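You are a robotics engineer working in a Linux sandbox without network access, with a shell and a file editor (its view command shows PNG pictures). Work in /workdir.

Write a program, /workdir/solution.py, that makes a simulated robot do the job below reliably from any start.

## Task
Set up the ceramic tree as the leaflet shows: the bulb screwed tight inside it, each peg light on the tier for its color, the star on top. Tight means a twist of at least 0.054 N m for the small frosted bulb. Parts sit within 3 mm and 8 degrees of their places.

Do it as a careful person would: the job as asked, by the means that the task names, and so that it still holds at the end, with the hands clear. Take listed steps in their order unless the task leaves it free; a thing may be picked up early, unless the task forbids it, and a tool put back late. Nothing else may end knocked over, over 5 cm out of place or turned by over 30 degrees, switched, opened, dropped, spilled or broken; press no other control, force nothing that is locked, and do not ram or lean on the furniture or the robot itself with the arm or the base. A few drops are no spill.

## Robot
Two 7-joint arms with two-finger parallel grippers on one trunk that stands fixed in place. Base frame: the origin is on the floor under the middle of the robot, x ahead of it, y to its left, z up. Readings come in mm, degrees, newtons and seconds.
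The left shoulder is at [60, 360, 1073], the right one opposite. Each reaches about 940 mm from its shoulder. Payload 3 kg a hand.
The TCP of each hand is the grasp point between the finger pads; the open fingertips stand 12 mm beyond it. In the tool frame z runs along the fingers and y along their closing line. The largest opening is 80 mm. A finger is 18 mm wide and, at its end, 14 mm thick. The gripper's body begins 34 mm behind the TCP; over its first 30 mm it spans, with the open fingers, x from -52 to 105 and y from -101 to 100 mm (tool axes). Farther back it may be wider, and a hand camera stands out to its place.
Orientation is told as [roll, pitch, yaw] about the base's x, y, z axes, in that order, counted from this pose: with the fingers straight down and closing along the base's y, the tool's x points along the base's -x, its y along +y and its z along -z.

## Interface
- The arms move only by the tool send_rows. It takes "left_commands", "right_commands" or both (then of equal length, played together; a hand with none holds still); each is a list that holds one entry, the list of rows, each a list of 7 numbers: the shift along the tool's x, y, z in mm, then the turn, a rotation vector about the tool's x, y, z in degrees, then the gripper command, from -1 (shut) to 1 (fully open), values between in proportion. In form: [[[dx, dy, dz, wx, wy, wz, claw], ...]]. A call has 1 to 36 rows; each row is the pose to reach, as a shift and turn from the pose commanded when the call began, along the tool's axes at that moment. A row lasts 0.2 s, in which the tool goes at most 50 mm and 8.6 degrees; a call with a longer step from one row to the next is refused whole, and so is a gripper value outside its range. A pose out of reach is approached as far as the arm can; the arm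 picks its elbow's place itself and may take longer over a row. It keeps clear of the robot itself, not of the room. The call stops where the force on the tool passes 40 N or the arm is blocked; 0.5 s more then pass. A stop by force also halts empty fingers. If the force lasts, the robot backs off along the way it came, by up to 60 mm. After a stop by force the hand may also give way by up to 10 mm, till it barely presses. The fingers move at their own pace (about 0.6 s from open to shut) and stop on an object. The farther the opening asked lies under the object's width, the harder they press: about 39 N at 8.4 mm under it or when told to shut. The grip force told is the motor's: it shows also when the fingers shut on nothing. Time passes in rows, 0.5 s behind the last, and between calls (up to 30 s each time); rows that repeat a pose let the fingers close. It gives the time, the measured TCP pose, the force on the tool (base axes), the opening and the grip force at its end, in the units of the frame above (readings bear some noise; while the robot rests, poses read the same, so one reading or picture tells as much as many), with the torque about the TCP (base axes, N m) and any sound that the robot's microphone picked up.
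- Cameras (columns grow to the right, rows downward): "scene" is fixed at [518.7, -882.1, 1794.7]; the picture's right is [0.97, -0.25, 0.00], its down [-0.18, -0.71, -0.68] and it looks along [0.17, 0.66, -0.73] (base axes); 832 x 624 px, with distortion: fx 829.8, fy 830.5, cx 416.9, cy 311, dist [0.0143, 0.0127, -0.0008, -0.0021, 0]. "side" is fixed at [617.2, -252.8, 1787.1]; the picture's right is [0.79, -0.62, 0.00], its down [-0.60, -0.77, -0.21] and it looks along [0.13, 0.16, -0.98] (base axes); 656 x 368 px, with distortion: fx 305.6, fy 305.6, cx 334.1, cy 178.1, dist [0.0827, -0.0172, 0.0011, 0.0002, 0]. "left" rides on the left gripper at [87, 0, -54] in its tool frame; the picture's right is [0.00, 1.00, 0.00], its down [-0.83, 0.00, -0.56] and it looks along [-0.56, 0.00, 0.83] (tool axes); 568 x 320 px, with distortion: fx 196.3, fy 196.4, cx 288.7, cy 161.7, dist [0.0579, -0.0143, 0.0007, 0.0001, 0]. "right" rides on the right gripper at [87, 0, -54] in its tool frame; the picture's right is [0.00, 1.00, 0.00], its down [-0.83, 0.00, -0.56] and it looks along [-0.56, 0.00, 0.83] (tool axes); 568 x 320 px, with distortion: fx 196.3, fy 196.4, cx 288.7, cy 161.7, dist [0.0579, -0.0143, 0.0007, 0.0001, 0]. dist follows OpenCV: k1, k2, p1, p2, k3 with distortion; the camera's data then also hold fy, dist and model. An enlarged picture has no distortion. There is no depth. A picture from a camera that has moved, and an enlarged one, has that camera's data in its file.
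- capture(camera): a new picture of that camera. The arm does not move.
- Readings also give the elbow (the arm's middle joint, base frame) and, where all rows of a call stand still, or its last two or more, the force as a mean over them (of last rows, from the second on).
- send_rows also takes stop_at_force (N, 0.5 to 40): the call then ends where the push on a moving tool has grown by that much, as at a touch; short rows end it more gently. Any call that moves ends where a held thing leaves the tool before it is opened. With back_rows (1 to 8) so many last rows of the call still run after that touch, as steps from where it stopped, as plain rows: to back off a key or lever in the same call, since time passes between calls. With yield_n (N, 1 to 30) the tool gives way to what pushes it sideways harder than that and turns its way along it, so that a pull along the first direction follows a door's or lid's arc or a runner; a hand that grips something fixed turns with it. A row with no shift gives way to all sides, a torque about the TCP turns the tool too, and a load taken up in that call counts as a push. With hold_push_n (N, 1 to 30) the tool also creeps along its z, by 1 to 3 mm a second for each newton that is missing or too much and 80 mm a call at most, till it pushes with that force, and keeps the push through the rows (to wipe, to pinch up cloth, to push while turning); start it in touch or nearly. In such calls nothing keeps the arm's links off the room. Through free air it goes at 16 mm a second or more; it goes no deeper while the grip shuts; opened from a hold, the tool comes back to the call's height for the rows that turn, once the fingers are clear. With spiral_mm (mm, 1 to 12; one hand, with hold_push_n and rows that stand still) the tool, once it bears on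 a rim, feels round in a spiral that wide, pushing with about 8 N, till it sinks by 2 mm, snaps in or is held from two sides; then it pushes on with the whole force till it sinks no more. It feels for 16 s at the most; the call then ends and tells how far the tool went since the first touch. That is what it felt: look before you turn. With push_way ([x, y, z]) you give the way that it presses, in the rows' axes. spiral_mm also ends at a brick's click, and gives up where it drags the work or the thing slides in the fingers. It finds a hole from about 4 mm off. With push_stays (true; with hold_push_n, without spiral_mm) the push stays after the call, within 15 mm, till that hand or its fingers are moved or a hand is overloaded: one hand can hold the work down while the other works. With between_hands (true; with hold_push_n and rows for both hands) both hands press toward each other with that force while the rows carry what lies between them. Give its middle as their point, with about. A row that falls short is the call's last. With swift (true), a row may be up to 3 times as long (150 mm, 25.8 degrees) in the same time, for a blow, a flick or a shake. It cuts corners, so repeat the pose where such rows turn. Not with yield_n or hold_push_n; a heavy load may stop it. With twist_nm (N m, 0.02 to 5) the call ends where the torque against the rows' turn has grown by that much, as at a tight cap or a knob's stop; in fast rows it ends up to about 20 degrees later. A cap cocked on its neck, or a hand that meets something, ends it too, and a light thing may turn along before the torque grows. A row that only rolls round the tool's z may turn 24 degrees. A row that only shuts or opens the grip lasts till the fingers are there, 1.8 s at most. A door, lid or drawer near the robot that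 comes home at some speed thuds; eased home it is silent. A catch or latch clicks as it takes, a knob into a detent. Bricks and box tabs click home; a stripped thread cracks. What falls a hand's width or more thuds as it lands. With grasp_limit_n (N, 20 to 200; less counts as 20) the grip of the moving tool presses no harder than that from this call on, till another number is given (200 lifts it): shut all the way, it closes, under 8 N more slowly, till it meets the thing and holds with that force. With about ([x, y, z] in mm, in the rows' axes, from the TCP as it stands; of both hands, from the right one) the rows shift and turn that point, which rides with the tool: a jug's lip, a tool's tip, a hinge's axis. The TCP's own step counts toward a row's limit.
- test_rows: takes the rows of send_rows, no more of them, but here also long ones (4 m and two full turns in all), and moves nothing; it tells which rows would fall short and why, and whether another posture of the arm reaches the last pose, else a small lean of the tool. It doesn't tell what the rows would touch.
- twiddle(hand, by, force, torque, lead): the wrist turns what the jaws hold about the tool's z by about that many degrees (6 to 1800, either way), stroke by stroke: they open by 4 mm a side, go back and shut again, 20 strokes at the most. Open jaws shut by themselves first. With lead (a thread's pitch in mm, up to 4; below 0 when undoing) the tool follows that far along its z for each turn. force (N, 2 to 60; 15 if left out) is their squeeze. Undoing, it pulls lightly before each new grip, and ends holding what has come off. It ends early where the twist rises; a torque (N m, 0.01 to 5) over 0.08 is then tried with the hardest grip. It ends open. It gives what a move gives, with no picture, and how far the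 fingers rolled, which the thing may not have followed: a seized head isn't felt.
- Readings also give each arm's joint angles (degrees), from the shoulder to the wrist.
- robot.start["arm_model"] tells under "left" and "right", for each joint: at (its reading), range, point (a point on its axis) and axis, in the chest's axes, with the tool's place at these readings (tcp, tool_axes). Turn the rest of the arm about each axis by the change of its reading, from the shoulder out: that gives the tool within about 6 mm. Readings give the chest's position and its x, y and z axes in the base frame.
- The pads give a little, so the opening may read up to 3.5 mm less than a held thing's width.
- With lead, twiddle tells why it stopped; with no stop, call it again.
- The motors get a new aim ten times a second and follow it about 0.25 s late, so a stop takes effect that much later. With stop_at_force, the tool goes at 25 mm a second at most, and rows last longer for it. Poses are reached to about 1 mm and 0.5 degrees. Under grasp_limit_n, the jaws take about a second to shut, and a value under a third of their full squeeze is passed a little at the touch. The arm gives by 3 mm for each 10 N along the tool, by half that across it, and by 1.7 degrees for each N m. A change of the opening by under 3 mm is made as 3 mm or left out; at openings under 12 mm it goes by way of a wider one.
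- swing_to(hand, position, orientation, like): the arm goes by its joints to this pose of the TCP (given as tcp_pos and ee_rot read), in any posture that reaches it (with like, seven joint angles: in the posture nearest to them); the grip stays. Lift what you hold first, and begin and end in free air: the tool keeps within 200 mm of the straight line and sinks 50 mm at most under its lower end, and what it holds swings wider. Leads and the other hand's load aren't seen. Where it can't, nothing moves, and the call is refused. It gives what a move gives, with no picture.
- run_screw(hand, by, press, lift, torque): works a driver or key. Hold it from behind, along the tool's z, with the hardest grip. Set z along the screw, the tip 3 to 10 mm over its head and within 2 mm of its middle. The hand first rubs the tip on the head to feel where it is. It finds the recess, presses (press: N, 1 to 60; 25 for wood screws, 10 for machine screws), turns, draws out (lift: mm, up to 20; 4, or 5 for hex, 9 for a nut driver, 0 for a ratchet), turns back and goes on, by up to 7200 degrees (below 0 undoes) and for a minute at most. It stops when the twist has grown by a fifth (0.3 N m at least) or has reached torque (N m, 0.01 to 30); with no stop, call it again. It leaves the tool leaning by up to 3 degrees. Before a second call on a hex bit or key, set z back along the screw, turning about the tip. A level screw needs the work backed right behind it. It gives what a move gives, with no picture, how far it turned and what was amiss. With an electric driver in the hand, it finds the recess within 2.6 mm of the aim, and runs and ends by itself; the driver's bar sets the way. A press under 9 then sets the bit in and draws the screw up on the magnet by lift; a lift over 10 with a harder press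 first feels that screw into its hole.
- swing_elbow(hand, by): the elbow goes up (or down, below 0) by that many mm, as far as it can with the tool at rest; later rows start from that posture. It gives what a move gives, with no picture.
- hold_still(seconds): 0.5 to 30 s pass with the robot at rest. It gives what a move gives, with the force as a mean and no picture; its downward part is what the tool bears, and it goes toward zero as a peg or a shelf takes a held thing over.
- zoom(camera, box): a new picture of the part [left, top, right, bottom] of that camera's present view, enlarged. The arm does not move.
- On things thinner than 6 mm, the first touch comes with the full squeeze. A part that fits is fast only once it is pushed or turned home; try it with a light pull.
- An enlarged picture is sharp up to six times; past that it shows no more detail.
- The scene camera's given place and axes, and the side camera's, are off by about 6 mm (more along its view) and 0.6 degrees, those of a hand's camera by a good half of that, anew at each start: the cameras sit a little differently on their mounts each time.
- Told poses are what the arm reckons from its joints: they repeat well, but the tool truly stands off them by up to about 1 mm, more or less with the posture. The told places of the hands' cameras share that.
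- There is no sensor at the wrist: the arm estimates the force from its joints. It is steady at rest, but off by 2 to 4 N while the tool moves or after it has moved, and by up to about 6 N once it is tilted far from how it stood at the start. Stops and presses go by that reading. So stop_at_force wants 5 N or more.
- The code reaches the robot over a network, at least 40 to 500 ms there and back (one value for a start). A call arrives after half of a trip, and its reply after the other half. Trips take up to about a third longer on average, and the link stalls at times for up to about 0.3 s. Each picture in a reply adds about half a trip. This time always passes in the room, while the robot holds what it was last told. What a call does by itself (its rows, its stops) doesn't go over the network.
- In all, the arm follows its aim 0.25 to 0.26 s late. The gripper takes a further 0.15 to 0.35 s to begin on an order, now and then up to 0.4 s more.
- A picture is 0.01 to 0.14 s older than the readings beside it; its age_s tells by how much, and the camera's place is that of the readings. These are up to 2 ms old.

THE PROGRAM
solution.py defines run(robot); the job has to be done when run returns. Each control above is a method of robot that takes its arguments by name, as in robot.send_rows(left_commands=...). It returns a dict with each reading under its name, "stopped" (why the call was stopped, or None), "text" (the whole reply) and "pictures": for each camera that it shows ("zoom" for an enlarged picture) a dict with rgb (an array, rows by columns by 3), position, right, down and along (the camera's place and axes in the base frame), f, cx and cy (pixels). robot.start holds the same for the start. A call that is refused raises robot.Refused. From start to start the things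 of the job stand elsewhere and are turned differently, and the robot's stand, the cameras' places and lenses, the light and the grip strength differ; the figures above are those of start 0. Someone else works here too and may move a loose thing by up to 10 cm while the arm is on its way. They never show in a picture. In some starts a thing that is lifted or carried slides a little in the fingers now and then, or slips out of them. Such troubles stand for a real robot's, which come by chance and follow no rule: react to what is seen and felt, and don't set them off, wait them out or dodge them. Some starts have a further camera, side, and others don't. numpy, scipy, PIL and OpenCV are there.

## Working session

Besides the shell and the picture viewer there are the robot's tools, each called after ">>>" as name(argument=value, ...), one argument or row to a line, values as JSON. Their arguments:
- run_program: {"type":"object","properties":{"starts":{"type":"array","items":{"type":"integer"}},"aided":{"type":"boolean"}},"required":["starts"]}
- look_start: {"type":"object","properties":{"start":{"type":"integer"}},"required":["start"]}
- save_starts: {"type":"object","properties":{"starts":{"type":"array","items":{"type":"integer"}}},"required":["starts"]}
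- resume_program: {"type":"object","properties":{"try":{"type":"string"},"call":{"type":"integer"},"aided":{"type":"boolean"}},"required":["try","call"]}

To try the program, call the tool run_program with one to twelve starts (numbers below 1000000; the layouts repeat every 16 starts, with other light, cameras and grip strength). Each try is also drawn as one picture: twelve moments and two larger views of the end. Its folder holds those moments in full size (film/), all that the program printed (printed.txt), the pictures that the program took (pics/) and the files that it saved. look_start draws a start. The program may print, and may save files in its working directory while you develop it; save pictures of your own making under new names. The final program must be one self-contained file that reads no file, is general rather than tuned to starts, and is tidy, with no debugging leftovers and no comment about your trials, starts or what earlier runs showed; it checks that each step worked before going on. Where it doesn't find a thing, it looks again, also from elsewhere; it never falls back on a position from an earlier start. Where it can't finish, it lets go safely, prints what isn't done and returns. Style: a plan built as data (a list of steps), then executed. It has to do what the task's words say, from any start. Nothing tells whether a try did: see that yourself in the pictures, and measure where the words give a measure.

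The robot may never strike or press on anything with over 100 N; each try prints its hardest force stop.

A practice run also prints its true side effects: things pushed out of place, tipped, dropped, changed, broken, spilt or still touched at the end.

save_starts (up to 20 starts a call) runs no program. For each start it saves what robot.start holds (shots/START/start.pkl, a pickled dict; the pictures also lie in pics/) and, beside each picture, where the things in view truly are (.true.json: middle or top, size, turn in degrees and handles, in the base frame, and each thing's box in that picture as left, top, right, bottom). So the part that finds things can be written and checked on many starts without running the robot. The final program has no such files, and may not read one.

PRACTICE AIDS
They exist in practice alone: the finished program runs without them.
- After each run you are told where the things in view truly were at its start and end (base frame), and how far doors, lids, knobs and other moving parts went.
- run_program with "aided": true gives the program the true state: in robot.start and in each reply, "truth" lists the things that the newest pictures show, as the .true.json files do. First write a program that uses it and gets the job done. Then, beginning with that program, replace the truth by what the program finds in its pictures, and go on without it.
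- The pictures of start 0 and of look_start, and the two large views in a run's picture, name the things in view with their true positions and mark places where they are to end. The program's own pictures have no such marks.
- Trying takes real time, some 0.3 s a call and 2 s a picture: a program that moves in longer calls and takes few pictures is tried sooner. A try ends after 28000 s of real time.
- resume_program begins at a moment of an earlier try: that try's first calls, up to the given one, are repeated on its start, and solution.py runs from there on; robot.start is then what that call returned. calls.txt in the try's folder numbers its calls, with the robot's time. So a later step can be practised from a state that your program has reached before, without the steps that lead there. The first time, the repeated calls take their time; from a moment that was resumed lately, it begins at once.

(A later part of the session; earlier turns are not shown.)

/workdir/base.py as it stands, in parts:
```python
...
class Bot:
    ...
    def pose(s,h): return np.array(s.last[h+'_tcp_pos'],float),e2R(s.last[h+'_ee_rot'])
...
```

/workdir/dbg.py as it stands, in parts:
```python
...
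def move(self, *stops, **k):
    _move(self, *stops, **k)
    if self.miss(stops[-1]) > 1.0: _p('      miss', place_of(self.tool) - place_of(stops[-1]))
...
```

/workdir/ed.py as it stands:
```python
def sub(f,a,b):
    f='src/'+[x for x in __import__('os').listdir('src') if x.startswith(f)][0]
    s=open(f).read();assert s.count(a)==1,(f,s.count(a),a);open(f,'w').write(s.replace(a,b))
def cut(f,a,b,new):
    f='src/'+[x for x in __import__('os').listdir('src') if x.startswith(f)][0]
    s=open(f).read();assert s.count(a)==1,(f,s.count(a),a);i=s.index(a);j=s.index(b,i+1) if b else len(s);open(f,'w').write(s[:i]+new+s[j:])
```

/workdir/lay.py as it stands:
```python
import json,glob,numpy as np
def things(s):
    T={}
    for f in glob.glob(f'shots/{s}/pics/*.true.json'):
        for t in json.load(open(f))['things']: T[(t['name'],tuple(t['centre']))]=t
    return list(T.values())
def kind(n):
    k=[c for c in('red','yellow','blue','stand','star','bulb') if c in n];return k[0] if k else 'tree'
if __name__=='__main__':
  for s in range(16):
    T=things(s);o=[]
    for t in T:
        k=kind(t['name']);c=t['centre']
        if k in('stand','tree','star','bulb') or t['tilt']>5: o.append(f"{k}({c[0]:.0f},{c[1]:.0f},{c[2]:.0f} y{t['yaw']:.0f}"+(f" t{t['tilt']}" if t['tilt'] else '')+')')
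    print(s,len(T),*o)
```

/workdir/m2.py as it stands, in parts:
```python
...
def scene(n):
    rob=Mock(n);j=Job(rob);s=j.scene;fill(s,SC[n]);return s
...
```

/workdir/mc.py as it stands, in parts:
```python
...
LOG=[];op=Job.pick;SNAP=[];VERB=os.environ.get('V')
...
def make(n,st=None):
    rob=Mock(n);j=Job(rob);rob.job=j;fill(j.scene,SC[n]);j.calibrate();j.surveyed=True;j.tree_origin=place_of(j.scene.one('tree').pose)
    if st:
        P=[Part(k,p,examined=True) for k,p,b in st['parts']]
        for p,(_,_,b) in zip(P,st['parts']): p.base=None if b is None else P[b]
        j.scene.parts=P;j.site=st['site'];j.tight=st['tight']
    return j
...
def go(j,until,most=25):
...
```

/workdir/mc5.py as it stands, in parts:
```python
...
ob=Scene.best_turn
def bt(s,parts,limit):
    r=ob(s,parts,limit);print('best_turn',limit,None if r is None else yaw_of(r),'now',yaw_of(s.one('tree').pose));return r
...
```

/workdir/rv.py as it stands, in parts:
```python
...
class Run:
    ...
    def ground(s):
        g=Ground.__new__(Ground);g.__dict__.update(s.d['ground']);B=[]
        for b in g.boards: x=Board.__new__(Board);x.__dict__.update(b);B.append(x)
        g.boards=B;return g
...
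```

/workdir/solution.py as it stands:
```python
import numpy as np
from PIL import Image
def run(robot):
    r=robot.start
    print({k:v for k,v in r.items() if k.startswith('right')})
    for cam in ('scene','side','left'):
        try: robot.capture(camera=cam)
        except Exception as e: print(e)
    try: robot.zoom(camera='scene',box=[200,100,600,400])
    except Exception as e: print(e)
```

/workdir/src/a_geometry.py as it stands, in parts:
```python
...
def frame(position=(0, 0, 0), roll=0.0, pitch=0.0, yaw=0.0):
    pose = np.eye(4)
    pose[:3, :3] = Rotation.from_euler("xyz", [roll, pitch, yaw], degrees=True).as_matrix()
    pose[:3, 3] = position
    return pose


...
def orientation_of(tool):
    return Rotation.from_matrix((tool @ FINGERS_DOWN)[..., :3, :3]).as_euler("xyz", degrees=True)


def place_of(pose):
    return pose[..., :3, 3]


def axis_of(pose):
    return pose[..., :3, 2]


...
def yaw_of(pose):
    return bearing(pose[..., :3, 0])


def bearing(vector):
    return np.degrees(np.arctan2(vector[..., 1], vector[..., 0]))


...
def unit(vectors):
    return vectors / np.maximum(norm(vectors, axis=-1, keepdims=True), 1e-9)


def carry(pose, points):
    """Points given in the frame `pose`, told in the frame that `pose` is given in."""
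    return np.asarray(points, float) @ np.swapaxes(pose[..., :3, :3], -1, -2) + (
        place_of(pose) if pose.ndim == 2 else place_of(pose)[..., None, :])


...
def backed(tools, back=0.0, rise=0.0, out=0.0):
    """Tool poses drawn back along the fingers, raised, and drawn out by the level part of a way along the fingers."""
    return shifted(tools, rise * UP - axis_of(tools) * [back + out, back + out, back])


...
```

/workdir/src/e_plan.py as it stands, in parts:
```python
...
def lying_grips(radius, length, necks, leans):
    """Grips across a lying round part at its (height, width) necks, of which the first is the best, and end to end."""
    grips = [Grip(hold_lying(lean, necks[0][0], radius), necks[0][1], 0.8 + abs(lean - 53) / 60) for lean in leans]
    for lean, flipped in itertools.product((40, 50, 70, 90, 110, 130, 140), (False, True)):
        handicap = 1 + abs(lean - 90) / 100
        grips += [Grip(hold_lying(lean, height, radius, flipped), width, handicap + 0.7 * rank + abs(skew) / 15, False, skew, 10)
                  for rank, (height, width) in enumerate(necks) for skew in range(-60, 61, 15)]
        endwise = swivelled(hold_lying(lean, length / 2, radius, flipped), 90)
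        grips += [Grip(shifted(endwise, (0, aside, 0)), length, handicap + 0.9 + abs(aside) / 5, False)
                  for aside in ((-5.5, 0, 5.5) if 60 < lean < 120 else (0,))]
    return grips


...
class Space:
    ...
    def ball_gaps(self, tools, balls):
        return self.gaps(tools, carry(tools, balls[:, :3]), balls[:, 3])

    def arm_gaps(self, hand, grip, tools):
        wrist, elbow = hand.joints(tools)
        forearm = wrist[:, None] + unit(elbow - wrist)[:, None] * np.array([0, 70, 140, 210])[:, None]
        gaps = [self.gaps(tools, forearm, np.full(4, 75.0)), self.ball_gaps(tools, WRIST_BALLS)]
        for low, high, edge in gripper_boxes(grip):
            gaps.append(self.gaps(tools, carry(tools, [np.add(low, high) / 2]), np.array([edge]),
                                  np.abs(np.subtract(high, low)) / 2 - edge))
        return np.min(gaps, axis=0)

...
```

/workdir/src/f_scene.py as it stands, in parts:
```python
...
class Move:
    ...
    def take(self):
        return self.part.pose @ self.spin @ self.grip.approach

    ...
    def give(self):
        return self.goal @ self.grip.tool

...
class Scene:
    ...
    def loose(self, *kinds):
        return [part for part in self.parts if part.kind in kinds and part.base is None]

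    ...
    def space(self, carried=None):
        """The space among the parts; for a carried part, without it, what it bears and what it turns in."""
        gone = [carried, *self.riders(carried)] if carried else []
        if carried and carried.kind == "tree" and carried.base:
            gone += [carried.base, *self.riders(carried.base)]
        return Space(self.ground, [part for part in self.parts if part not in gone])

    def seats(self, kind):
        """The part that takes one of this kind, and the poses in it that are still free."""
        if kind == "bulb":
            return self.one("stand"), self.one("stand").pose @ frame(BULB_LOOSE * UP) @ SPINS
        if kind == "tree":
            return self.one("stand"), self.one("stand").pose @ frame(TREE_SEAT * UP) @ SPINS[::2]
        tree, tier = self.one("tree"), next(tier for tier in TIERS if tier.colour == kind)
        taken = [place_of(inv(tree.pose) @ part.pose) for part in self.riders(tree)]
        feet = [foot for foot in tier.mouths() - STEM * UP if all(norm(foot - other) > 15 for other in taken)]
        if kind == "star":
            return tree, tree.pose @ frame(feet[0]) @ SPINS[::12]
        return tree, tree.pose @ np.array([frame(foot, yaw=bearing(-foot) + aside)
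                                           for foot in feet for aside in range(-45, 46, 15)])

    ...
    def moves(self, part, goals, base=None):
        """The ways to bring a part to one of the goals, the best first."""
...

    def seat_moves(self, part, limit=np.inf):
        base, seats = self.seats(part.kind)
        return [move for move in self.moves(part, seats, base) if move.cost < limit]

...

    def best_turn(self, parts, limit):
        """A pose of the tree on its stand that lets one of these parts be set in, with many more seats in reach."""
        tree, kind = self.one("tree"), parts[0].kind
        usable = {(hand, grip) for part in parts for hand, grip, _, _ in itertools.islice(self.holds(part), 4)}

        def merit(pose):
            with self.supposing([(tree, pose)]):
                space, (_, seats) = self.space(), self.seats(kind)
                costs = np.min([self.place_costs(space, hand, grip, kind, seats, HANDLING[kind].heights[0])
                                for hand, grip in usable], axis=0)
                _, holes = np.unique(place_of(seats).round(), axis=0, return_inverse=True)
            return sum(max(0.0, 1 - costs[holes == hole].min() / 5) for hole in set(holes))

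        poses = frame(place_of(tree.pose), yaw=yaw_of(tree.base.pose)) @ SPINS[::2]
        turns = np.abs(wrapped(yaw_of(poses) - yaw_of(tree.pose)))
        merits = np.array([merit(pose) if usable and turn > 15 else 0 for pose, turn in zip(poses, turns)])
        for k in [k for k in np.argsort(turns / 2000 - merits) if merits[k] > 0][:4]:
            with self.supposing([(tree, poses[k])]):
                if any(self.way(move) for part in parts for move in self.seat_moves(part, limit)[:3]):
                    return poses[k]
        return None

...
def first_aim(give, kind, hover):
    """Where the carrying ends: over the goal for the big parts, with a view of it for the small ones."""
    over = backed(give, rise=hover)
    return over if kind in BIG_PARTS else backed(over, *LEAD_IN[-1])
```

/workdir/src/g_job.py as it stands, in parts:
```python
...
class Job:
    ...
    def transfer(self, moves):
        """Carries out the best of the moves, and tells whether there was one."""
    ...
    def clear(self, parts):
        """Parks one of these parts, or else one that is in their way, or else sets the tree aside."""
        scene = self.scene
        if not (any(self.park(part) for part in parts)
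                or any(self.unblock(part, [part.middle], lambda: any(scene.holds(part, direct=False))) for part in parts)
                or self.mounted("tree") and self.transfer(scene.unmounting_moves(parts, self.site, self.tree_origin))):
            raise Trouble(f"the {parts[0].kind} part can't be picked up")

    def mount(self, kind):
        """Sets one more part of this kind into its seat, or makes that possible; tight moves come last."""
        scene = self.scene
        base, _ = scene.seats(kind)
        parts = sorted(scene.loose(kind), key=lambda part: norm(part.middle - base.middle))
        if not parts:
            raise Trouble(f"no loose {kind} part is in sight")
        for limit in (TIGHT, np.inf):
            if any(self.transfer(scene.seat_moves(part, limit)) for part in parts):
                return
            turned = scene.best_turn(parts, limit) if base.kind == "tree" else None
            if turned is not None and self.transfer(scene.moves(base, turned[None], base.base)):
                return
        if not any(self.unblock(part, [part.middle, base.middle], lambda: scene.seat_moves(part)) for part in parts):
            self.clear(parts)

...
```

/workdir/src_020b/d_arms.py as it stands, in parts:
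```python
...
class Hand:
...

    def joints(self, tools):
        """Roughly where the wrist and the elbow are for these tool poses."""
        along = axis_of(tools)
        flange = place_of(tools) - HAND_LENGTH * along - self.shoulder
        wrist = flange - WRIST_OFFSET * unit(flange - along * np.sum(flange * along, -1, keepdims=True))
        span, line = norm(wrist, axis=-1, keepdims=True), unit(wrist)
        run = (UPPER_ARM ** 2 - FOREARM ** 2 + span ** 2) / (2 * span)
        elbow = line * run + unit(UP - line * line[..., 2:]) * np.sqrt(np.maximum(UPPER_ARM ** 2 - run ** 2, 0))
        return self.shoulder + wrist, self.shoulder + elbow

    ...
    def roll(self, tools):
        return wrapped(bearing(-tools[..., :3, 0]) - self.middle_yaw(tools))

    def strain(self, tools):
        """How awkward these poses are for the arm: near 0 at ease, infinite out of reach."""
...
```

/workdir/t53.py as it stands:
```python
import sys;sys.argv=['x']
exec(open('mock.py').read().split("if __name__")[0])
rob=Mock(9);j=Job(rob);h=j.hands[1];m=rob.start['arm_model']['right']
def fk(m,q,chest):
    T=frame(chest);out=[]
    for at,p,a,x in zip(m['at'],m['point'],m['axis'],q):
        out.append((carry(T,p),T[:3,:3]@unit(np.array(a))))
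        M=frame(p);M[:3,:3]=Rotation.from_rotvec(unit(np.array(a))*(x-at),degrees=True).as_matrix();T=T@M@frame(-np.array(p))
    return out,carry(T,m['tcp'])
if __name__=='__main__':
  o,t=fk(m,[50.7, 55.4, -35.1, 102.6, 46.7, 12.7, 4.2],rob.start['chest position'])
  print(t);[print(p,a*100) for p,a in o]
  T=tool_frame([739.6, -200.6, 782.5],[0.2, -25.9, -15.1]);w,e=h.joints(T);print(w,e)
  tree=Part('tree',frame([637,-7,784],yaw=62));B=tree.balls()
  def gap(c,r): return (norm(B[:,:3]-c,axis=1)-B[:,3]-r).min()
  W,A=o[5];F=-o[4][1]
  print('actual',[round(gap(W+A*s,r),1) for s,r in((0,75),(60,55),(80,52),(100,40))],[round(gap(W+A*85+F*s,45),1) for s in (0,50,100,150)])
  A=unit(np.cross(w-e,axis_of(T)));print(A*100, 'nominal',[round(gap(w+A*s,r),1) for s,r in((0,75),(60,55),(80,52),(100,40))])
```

```bash
cd /workdir; cat > /tmp/x.py <<'E'
from ed import *
sub('f','''    def seats(self, kind):
        """The part that takes one of this kind, and the poses in it that are still free."""''','''    def seats(self, kind, tight=True):
        """The part that takes one of this kind, and the poses in it that are still free.

        A peg's pose tells from which side the hand comes: from straight outside, or if `tight` also from farther round.
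        """''')
sub('f','''        return tree, tree.pose @ np.array([frame(foot, yaw=bearing(-foot) + aside)
                                           for foot in feet for aside in range(-45, 46, 15)])''','''        asides = range(-45, 46, 15) if tight else (-14, -7, 0, 7, 14)
        return tree, tree.pose @ np.array([frame(foot, yaw=bearing(-foot) + aside) for foot in feet for aside in asides])''')
sub('f','''    def seat_moves(self, part, limit=np.inf):
        base, seats = self.seats(part.kind)
        return [move for move in self.moves(part, seats, base) if move.cost < limit]''','''    def seat_moves(self, part, tight=True):
        base, seats = self.seats(part.kind, tight)
        return [move for move in self.moves(part, seats, base) if tight or move.cost < TIGHT]''')
sub('f','def best_turn(self, parts, limit):','def best_turn(self, parts, tight):')
sub('f','space, (_, seats) = self.space(), self.seats(kind)','space, (_, seats) = self.space(), self.seats(kind, tight)')
sub('f','self.seat_moves(part, limit)[:3]','self.seat_moves(part, tight)[:3]')
sub('g','''        for limit in (TIGHT, np.inf):
            if any(self.transfer(scene.seat_moves(part, limit)) for part in parts):
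                return
            turned = scene.best_turn(parts, limit) if base.kind == "tree" else None''','''        for tight in (False, True):
            if any(self.transfer(scene.seat_moves(part, tight)) for part in parts):
                return
            turned = scene.best_turn(parts, tight) if base.kind == "tree" else None''')
sub('e','0.8 + abs(lean - 53) / 60) for lean in leans]','0.6 + max(lean - 50, 0) / 12) for lean in leans]')
sub('d','''    def joints(self, tools):
        """Roughly where the wrist and the elbow are for these tool poses."""
        along = axis_of(tools)
        flange = place_of(tools) - HAND_LENGTH * along - self.shoulder
        wrist = flange - WRIST_OFFSET * unit(flange - along * np.sum(flange * along, -1, keepdims=True))
''','''    def wrist(self, tools, swing=0.0):
        """Roughly where the wrist joint is for these tool poses, and its axis; the arm may swing it round the tool."""
        along = axis_of(tools)
        flange = place_of(tools) - HAND_LENGTH * along
        axis = unit(np.cross(flange - self.shoulder, along))
        axis = axis * np.cos(np.radians(swing)) + np.cross(along, axis) * np.sin(np.radians(swing))
        return flange - WRIST_OFFSET * np.cross(along, axis), axis

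    def joints(self, tools):
        """Roughly where the wrist and the elbow are for these tool poses."""
        wrist = self.wrist(tools)[0] - self.shoulder
''')
sub('e','''        gaps = [self.gaps(tools, forearm, np.full(4, 75.0)), self.ball_gaps(tools, WRIST_BALLS)]
''','''        bulges = np.stack([wrist + 82 * axis for wrist, axis in (hand.wrist(tools, swing) for swing in (-35, 0, 35))], axis=1)
        gaps = [self.gaps(tools, forearm, np.full(4, 75.0)), self.gaps(tools, bulges, np.full(3, 55.0)),
                self.ball_gaps(tools, WRIST_BALLS)]
''')
E
PYTHONPATH=. python3 /tmp/x.py; cat >> t53.py <<'E'
  for sw in(-35,0,35): w,a=h.wrist(T,sw);print(sw,w,a*100,gap(w+82*a,55))
E
python3 t53.py | tail -4; sed -i 's/def bt(s,parts,limit)/def bt(s,parts,limit)/' mc5.py; export OMP_NUM_THREADS=1; (python3 mock.py 0,1,2,3,4,5,6,7 > tmp/mca.txt 2>&1 &) ; python3 mock.py 8,9,10,11,12,13,14,15 > tmp/mcb.txt 2>&1; sleep 10; cat tmp/mca.txt tmp/mcb.txt | grep -v "set up"
```

```text
[-65.4  65.  -38.7] nominal [np.float64(95.0), np.float64(84.5), np.float64(81.7), np.float64(90.6)]
-35 [ 607.6 -252.8  957. ] [-75.2  51.1 -41.6] 114.36543113843123
0 [ 577.7 -213.4  938.1] [-32.6  90.8 -26.5] 53.389073957578105
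35 [ 574.7 -161.1  930.3] [21.8 97.6 -1.7] -2.7066144183674723
8 OK site [710.    0.  748.6] t13 calls 284 rows 2582 Lred~0.3 Rblue~0.0 Rstan~0.9 Rbulb~4.5 Rbulb>1.9 Ltree>0.0 Rred>1.0 Rred>0.6 Lred>0.6 Lred>0.7 Rtree>0.2 Rred>1.2 Ryell>1.1 Ryell>1.6 Ryell>1.1 Lyell>0.9 Rblue>0.6 Lblue>0.6 Rtree>0.1 Rblue>1.5 Lstar>0.4
9 OK site [629.8 -10.  749.1] t15 calls 297 rows 2757 Ryell~0.2 Rblue~0.1 Rstan~0.6 Lbulb~1.9 Lbulb>1.4 Ltree>0.0 Rred>0.3 Rred>0.8 Rred>1.8 Rred>2.3 Rred~2.2 Rtree>0.3 Rred>3.1 Ryell>0.3 Ryell>0.9 Rtree>0.3 Ryell>1.1 Ryell>1.2 Rblue>0.6 Lblue>0.5 Rblue>2.0 Lstar>0.2
10 OK site [720.1  80.  749. ] t9 calls 298 rows 2706 Ryell~0.4 Rblue~0.3 Lstan~0.2 Lbulb~2.4 Lbulb>1.7 Ltree>0.0 Rred>0.6 Rred>0.5 Lred>0.3 Lred>2.7 Ltree>0.1 Rred>1.1 Ryell>0.5 Ryell>1.3 Lyell>1.3 Ltree>0.1 Ryell>0.3 Rblue>0.7 Rblue>2.0 Ltree>0.4 Rblue>0.5 Lstar>0.2
11 OK site [770.   90.  751.4] t12 calls 273 rows 2480 Lbulb~2.1 Lstan~0.5 Rbulb>2.4 Ltree>0.4 Rred>1.2 Rred>0.6 Lred>0.4 Ltree>1.1 Rred>1.0 Rred>0.4 Ryell>0.8 Ryell>1.5 Lyell>2.8 Ltree>1.1 Ryell>0.3 Rblue>1.0 Ltree>1.3 Rblue>1.3 Rblue>2.1 Lstar>0.9
12 OK site [770.   80.  750.5] t9 calls 263 rows 2437 Lstan~0.3 Lbulb>1.9 Ltree>0.5 Rred>0.7 Lred>0.5 Rred>1.1 Lred>1.8 Ltree>1.2 Rred>0.3 Lyell>0.9 Ryell>1.1 Lyell>0.3 Ltree>1.2 Ryell>1.2 Rblue>0.6 Lblue>0.7 Ltree>1.1 Rblue>1.4 Lstar>0.4
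13 OK site [770.1  80.  750.4] t9 calls 286 rows 2577 Ryell~0.1 Lstan~0.4 Lbulb~3.4 Rbulb>2.5 Ltree>0.5 Rred>0.5 Rred>0.5 Lred>1.5 Ltree>1.3 Rred>0.3 Rred>0.5 Ryell>0.7 Lyell>0.5 Ryell>1.9 Ltree>1.1 Lyell>3.2 Lblue>0.7 Rblue>0.7 Ltree>1.3 Rblue>1.5 Lstar>0.4
14 OK site [739.8  60.  749.7] t10 calls 306 rows 2870 Rred~0.2 Lred~0.1 Ryell~0.1 Rred~3.1 Lyell~0.7 Lstan~0.7 Lbulb>2.8 Ltree>0.0 Rred>1.9 Rred>0.4 Lred>0.3 Lred>2.0 Ltree>0.2 Rred>0.3 Ryell>1.1 Ryell>1.4 Lyell>0.4 Ltree>0.3 Lyell>0.3 Rblue>0.7 Lblue>1.2 Rblue>2.3 Rstar>0.3
15 OK site [730.1  40.  751.3] t20 calls 330 rows 2972 Lred~0.4 Ryell~0.0 Rred~4.1 Lstan~1.2 Lbulb~6.2 Lbulb>1.9 Ltree>0.0 Rred>0.4 Rred>0.4 Lred>0.5 Ltree>0.4 Rred>1.0 Ltree>0.1 Rred>3.0 Ryell>0.3 Ryell>1.3 Ltree>0.5 Ryell>1.0 Rblue~0.4 Ryell>0.6 Rblue>0.7 Rblue>2.6 Ltree>0.3 Rblue>1.2 Lstar>0.3
```

```bash
cd /workdir; cat > t56.py <<'E'
import sys;A=sys.argv[1];sys.argv=['x']
exec(open('mc.py').read().split("if __name__=='__main__' and")[0])
op2=Job.pick;cnt=[0,0]
def pick(s,m):
    cnt[0]+=m.part.kind=='tree'
    if m.cost>1.7 and m.base:
        sp=s.scene.space(m.part);h,g=m.hand,m.grip
        gp=min(sp.arm_gaps(h,g,backed(m.take[None],b))[0] for b in(0,15,30,55));gg=min(sp.arm_gaps(h,g,backed(m.give[None],0,r))[0] for r in(0,7,m.hover))
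        print('  ',h.name[0],m.part.kind,'up' if m.part.upright else 'ly','cost %.1f hc %.1f pickgap %.1f strain %.1f | placegap %.1f strain %.1f roll %.0f lean %.0f'%(m.cost,g.handicap,gp,h.strain(m.take),gg,max(h.strain(m.give),h.strain(first_aim(m.give,m.part.kind,m.hover)),h.strain(backed(m.give,0,m.hover))),h.roll(m.give),-orientation_of(m.give)[1]))
    return op2(s,m)
Job.pick=pick
for n in map(int,A.split(',')):
    j=make(n);LOG.clear();cnt[0]=0;ok=go(j,lambda:False,120);print(n,ok,'turns',cnt[0]-1,'moves',len(LOG),flush=True)
E
export OMP_NUM_THREADS=1; (python3 t56.py 0,1,2,3,4,5,6,7 > tmp/mca.txt 2>&1 &) ; python3 t56.py 8,9,10,11,12,13,14,15 > tmp/mcb.txt 2>&1; sleep 25; cat tmp/mca.txt tmp/mcb.txt
```

```text
The tree is set up.
0 OK site [669.9  50.  750.9] t12 calls 313 rows 3024 Rblue~0.2 Lstan~0.9 Lbulb~2.9 Lbulb>1.2 Rred~5.0 Ltree>0.0 Rred>1.2 Rred>0.3 Rred>0.6 Rtree>0.4 Rred>0.3 Rred>3.4 Ryell>0.4 Lyell>0.4 Ltree>0.3 Ryell>1.2 Ryell>1.2 Rblue>1.3 Rblue>1.3 Rblue~3.0 Rtree>0.2 Rblue>2.5 Lstar>0.0
The tree is set up.
1 OK site [640.  20. 752.] t8 calls 284 rows 2643 Rred~0.4 Rblue~0.6 Rstan~0.2 Lbulb>2.6 Ltree>0.0 Rred>0.3 Lred>0.4 Rred>1.2 Rred>0.6 Rtree>0.2 Rred>0.3 Lyell>0.4 Ryell>1.1 Ryell>1.2 Rtree>0.2 Ryell>0.4 Rblue>0.6 Rblue>1.0 Ltree>0.3 Rblue>2.1 Lstar>0.1
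The tree is set up.
2 OK site [750.1  90.  750.3] t8 calls 292 rows 2786 Ryell~2.2 Lstan~1.0 Rbulb~2.8 Lbulb>2.3 Ltree>0.0 Rred>0.8 Lred>0.5 Lred>1.8 Ltree>0.3 Rred>0.4 Lred>0.4 Ryell>1.0 Lyell>0.4 Ryell>1.3 Ltree>0.2 Ryell>2.1 Rblue>0.6 Lblue>0.6 Ltree>0.2 Rblue>1.3 Lstar>0.4
The tree is set up.
3 OK site [700.1 110.  751.5] t12 calls 287 rows 2667 Ryell~0.1 Lstan~0.4 Rbulb~5.5 Rbulb>1.6 Ltree>0.0 Rred5 False turns -1 moves 5
6 True turns 3 moves 21
7 True turns 2 moves 19
ell>1.9 Ltree>0.1 Lyell>1.6 Rblue>0.7 Lblue>0.6 Ltree>0.1 Rblue>1.2 Lstar>0.1
The tree is set up.
4 OK site [669.9  20.  750.4] t8 calls 292 rows 2839 Rstan~0.9 Lbulb~2.9 Lbulb>1.7 Rred~4.5 Ltree>0.0 Rred>0.7 Rred>1.1 Rred>1.0 Ltree>0.4 Rred>0.4 Rred>0.5 Ryell>0.9 Ryell>1.4 Ryell>1.8 Ltree>0.2 Ryell>0.3 Lblue>0.5 Rblue>0.5 Ltree>0.2 Rblue>1.3 Lstar>0.0
Could not set the bulb into the socket: the bulb part can't be picked up.
Could not set the bulb into the socket: the bulb part can't be picked up.
Could not set the bulb into the socket: the bulb part can't be picked up.
Could not set the bulb into the socket: the bulb part can't be picked up.
Could not set the bulb into the socket: the bulb part can't be picked up.
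Could not set the bulb into the socket: the bulb part can't be picked up.
Could not set the bulb into the socket: the bulb part can't be picked up.
Could not set the bulb into the socket: the bulb part can't be picked up.
Could not set the bulb into the socket: the bulb part can't be picked up.
Could not set the bulb into the socket: the bulb part can't be picked up.
Could not set the bulb into the socket: the bulb part can't be picked up.
Not done: set the bulb into the socket; screw the bulb tight; set the tree on the stand; set the red pegs into their tier; set the yellow pegs into their tier; set the blue pegs into their tier; set the star on top; look the tree over.
5 FAIL site [769.9 110.  751.5] t145 calls 143 rows 1459 Rred~5.1 Rred~2.0 Lstan~0.2
The tree is set up.
6 OK site [740.   30.  749.5] t17 calls 289 rows 2633 Rblue~0.1 Lstan~0.7 Lbulb~2.8 Lbulb>1.4 Ltree>0.3 Rred>0.6 Lred>0.4 Rred>1.3 Ltree>0.9 Lred>0.6 Rred>0.3 Ryell>0.4 Ryell>0.3 Ltree>1.0 Ryell>1.1 Ryell>1.3 Rblue>0.7 Ltree>1.3 Rblue>1.3 Rblue>1.0 Lstar>0.3
The tree is set up.
7 OK site [729.9  80.  750.4] t12 calls 266 rows 2403 Lbulb~2.1 Lstan~0.4 Lbulb>1.2 Ltree>0.0 Rred>0.6 Rred>0.5 Lred>1.2 Lred>1.1 Ltree>0.1 Rred>0.3 Lyell>0.4 Ryell>1.1 Ryell>1.3 Ltree>0.2 Ryell>0.5 Lblue>0.7 Rblue>1.4 Lblue>1.5 Lstar>0.2
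   r bulb ly cost 1.9 hc 0.6 pickgap 4.4 strain 0.7 | placegap 12.0 strain 0.1 roll -89 lean 40
8 True turns 2 moves 21
   r red up cost 1.8 hc 0.0 pickgap 3.0 strain 0.0 | placegap 5.7 strain 0.4 roll -121 lean 26
   r red up cost 2.3 hc 0.3 pickgap 8.3 strain 0.0 | placegap 1.7 strain 0.5 roll 79 lean 20
   r red ly cost 3.1 hc 0.6 pickgap 3.8 strain 0.7 | placegap 2.5 strain 0.0 roll 34 lean 45
   r blue up cost 2.0 hc 0.3 pickgap 3.2 strain 0.0 | placegap 3.4 strain 0.3 roll 84 lean 20
9 True turns 2 moves 22
   l red up cost 2.7 hc 0.3 pickgap 11.0 strain 0.0 | placegap 5.3 strain 1.8 roll -68 lean 20
   r blue up cost 2.0 hc 0.0 pickgap 2.8 strain 0.0 | placegap 2.4 strain 0.3 roll 31 lean 26
10 True turns 3 moves 22
   r bulb ly cost 2.4 hc 0.8 pickgap 4.4 strain 0.5 | placegap 12.0 strain 0.2 roll -93 lean 53
   l yellow up cost 2.8 hc 0.2 pickgap 2.6 strain 1.3 | placegap 5.5 strain 0.0 roll -20 lean 31
   r blue up cost 2.1 hc 0.0 pickgap 3.2 strain 0.0 | placegap 2.4 strain 0.2 roll -96 lean 26
11 True turns 3 moves 20
   l bulb ly cost 1.9 hc 0.6 pickgap 4.0 strain 0.1 | placegap 12.0 strain 0.4 roll 36 lean 45
   l red up cost 1.8 hc 0.0 pickgap 2.4 strain 0.2 | placegap 5.7 strain 0.3 roll -43 lean 26
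12 True turns 3 moves 19
   r bulb ly cost 2.5 hc 0.8 pickgap 4.4 strain 0.6 | placegap 12.0 strain 0.2 roll 14 lean 53
   r yellow up cost 1.9 hc 0.0 pickgap 2.7 strain 0.0 | placegap 3.1 strain 0.4 roll 19 lean 26
   l yellow up cost 3.2 hc 0.2 pickgap 2.2 strain 1.4 | placegap 5.2 strain 0.0 roll -43 lean 31
13 True turns 3 moves 21
   l bulb ly cost 2.8 hc 0.8 pickgap 3.3 strain 0.7 | placegap 12.0 strain 0.5 roll 84 lean 53
   r red up cost 1.9 hc 0.2 pickgap 2.0 strain 0.2 | placegap 5.5 strain 0.0 roll 5 lean 31
   l red up cost 2.0 hc 0.0 pickgap 2.4 strain 0.3 | placegap 5.7 strain 0.3 roll -49 lean 26
   r blue up cost 2.3 hc 0.0 pickgap 2.8 strain 0.0 | placegap 2.4 strain 0.6 roll 33 lean 26
14 True turns 2 moves 23
   l bulb ly cost 1.9 hc 0.6 pickgap 4.4 strain 0.6 | placegap 12.0 strain 0.2 roll 101 lean 40
   r red ly cost 3.0 hc 0.8 pickgap 3.8 strain 0.0 | placegap 2.1 strain 0.3 roll -100 lean 53
   r blue up cost 2.6 hc 0.3 pickgap 6.1 strain 0.0 | placegap 2.4 strain 0.9 roll -125 lean 20
15 True turns 4 moves 25
```

```bash
cd /workdir; cat > /tmp/x.py <<'E'
from ed import *
sub('e','''        gaps = [self.gaps(tools, forearm, np.full(4, 75.0)), self.gaps(tools, bulges, np.full(3, 55.0)),
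                self.ball_gaps(tools, WRIST_BALLS)]
''','''        gaps = [self.gaps(tools, forearm, np.full(4, 75.0)), self.gaps(tools, bulges[:, 1:2], np.full(1, 50.0)),
                self.gaps(tools, bulges[:, ::2], np.full(2, 58.0)).clip(1), self.ball_gaps(tools, WRIST_BALLS)]
''')
E
PYTHONPATH=. python3 /tmp/x.py; OMP_NUM_THREADS=1 timeout 100 python3 mock.py 5 v | head -12
```

```text
    0.9 right red PARK [882.6 -79.3 778.2] [   0.   41. -150.] -> [ 761.2 -284.8  778.2] [  0.  41. -75.] 5.12 0.0
    1.5 right red PARK [867.8 -46.6 778.2] [  0.  35. 180.] -> [575.6 -17.5 778.2] [  0.  35. 150.] 1.99 0.0
    1.9 left stand PARK [821.3 116.9 801. ] [  0.  -15.  -60.5] -> [769.9 110.  801. ] [ -0. -15. -60.] 0.15 0.0
    3.9 left bulb PARK [766.5 236.8 766. ] [-0.   0.  75.5] -> [599.9 200.  766. ] [0.  0.3 0. ] 5.90 -30
    4.0 right bulb seat [599.9 200.  767.8] [  0.  45. 180.] -> [768.5 104.9 824.5] [ -0. -45.  75.] 1.38 0.0
    4.4 left tree seat [781.  361.  956.1] [  0.3  -0.1 -57.2] -> [769.9 110.  982.5] [  0.   0. -75.] 0.22 0.0
    4.7 right red seat [619.5 138.1 778.2] [ -0. -26.  45.] -> [746.3  28.3 839.6] [ -0. -26.  61.] 0.38 0.0
    4.9 left red seat [579.9 -13.  778.2] [  0. -26. -90.] -> [739.4 189.5 839.6] [  0. -26. -69.] 0.29 0.0
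    5.4 left red seat [ 717.8 -116.7  789.2] [  0. -26. -30.] -> [684.8 106.4 839.6] [ -0. -26.  -4.] 1.26 0.0
    6.2 left tree seat [769.9 110.  982.5] [   0.    0. -135.] -> [769.9 110.  982.5] [  0.   0. -15.] 0.79 0.0
    6.4 left red seat [ 607.6 -212.8  778.2] [  0. -26. -45.] -> [690.7 141.3 839.6] [  0. -26. -28.] 0.37 0.0
    6.9 left tree seat [769.9 110.  982.5] [   0.    0. -105.] -> [769.9 110.  982.5] [  0.   0. -15.] 0.68 0.0
```

```bash
cd /workdir; cat > t57.py <<'E'
import sys;sys.argv=['x']
exec(open('mc.py').read().split("if __name__=='__main__' and")[0])
im=np.full((560,1000,3),255,np.uint8);px=lambda p:(int(500-p[1]),int(1020-p[0]))
for n in range(16):
    j=make(n);s=j.scene;B=sorted(s.ground.boards,key=lambda b:b.pose[1,3]);dy=round((B[0].pose[1,3]+220)/50)*50;o=np.array([0,dy,0])
    print(n,dy,[(place_of(b.pose)[:2]-[0,dy],round(yaw_of(b.pose))) for b in B],(place_of(s.one('stand').pose)-o)[:2],'tree',(place_of(s.one('tree').pose)-o)[:2],'lying',sum(not p.upright for p in s.loose(*PEG_COLOURS)),'far %.0f'%s.ground.far_end, j.hands[0].shoulder)
    for b in B: cv2.polylines(im,[np.int32([px(p-o) for p in carry(b.pose,[[x*b.half[0],y*b.half[1],0] for x,y in((1,1),(1,-1),(-1,-1),(-1,1))])])],True,(150,200,230))
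    for p in s.parts:
        r={'stand':66,'tree':37}.get(p.kind,4);c={'bulb':(0,0,0),'star':(0,200,0),'stand':(180,180,180),'tree':(150,220,150)}.get(p.kind,(0,0,255) if p.upright else (255,0,0))
        cv2.circle(im,px(p.middle-o),r,c,1 if r>5 else -1)
cv2.imwrite('tmp/m.png',im)
E
python3 t57.py
```

```text
0 0 [(array([ 741.2, -205.1]), 177), (array([740.9, 255. ]), 175)] [852.4  10.1] tree [776.5 252.8] lying 2 far 937 [  59.9  359.9 1072.9]
1 0 [(array([ 750.9, -219.3]), 180), (array([715.6, 216.2]), 178)] [822.8 -43.1] tree [734.5 166.7] lying 0 far 922 [  60.   360.2 1073.2]
2 50 [(array([ 771.1, -219.2]), 1), (array([736. , 243.9]), 6)] [874.4  -3.5] tree [747.2 234.9] lying 1 far 959 [  60.1  360.1 1072.9]
3 100 [(array([ 747.9, -219. ]), 0), (array([729.9, 225. ]), 180)] [846.6 -24.9] tree [782.8 189. ] lying 0 far 932 [  60.1  359.9 1073. ]
4 0 [(array([ 748.6, -220.1]), 180), (array([715.2, 215.2]), 174)] [858.3 -18.9] tree [751.  212.3] lying 0 far 1011 [  59.9  360.  1072.9]
5 100 [(array([ 747.7, -220.8]), 0), (array([779.6, 270. ]), 4)] [821.3  16.9] tree [781.9 261.3] lying 0 far 972 [  59.9  359.8 1073.1]
6 0 [(array([ 750.4, -219.9]), 180), (array([740.2, 238.8]), 3)] [846.5  15.6] tree [776.9 240.8] lying 0 far 931 [  60.  360. 1073.]
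7 100 [(array([ 746.7, -219.9]), 180), (array([747. , 245.8]), 171)] [861.5  -4.2] tree [783.  261.4] lying 0 far 947 [  59.9  359.7 1073. ]
8 0 [(array([ 754.7, -214.5]), 180), (array([742.5, 214.4]), 174)] [857.4  -1.1] tree [777.1 211.2] lying 0 far 942 [  60.   360.1 1073.2]
9 -100 [(array([ 750.5, -220.9]), 180), (array([783.2, 262.8]), 173)] [867.6  12.7] tree [780.  262.5] lying 1 far 953 [  59.8  359.9 1073. ]
10 100 [(array([ 739. , -215.1]), 178), (array([770.3, 243.2]), 22)] [843.3 -12.4] tree [759.9 273.5] lying 0 far 928 [  60.1  359.9 1073. ]
11 50 [(array([ 749. , -219.2]), 0), (array([736.3, 237.7]), 5)] [858.    8.4] tree [773.1 242.2] lying 0 far 943 [  60.   359.9 1072.9]
12 50 [(array([ 747.7, -220.6]), 180), (array([739.6, 248.8]), 160)] [828.3  -1.1] tree [751.3 241.5] lying 0 far 913 [  60.   360.  1073.1]
13 50 [(array([ 756.6, -204.2]), 5), (array([723.3, 267.2]), 177)] [855.6  13.2] tree [748.2 264.4] lying 0 far 941 [  60.1  360.  1073. ]
14 50 [(array([ 750.5, -220.7]), 0), (array([713. , 215.9]), 179)] [855.2 -23.2] tree [736.3 252.2] lying 0 far 983 [  59.8  359.8 1073.1]
15 0 [(array([ 749.1, -219. ]), 180), (array([728.6, 249. ]), 6)] [863.2  13.6] tree [765.1 253.9] lying 1 far 948 [  60.1  359.8 1073. ]
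```

View /workdir/tmp/m.png

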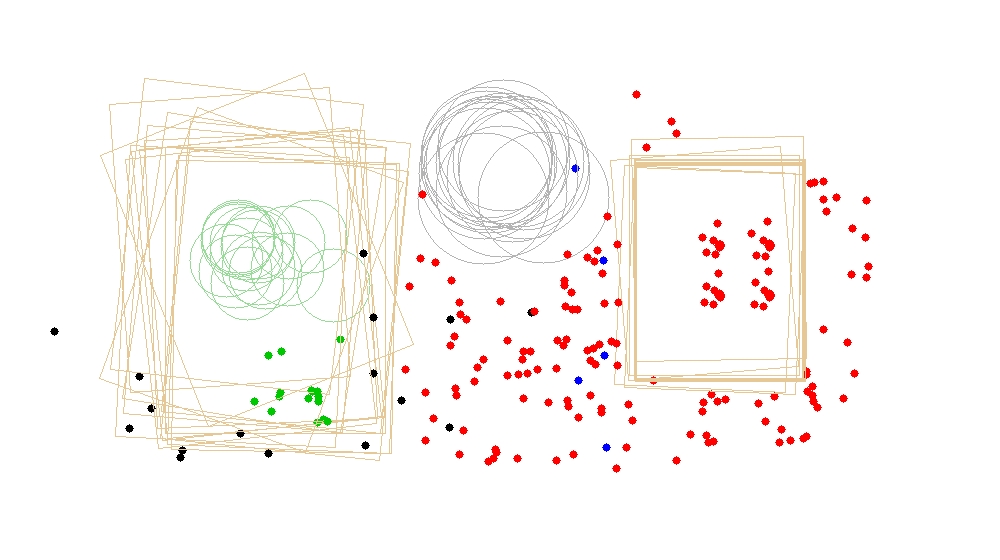

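```bash
cd /workdir && ls && wc -l src/*.py && cat mk.sh
```

```text
base.py
bench.py
d2.py
dbg.py
dump.py
ed.py
g1.py
g2.py
g3.py
g4.py
g5.py
g6.py
ik.py
lay.py
lg.sh
m2.py
m3.py
m4.py
mc.py
mc2.py
mc3.py
mc4.py
mc5.py
mc6.py
mk.sh
mkscenes.py
mock.py
mont.py
off.py
p1.py
p2.py
p3.py
p4.py
p5.py
p6.py
pics
runs
rv.py
shots
solution.py
src
src_018
src_020b
st.py
start0
t1.py
t10.py
t11.py
t12.py
t13.py
t2.py
t20.py
t21.py
t22.py
t23.py
t24.py
t25.py
t26.py
t27.py
t28.py
t29.py
t3.py
t30.py
t31.py
t32.py
t33.py
t34.py
t35.py
t36.py
t37.py
t4.py
t40.py
t41.py
t42.py
t43.py
t44.py
t45.py
t46.py
t47.py
t48.py
t49.py
t5.py
t50.py
t51.py
t52.py
t53.py
t54.py
t55.py
t56.py
t57.py
t6.py
t7.py
t8.py
t9.py
tmp
tr.sh
v0.py
x1.py
x2.py
   289 src/a_geometry.py
   314 src/b_vision.py
   263 src/c_search.py
   214 src/d_arms.py
   215 src/e_plan.py
   339 src/f_scene.py
   564 src/g_job.py
  2198 total
#!/bin/bash
cd /workdir; if [ "$1" = clean ]; then cat src/*.py > solution.py; else cat src/*.py dbg.py > solution.py; fi; wc -l solution.py
```

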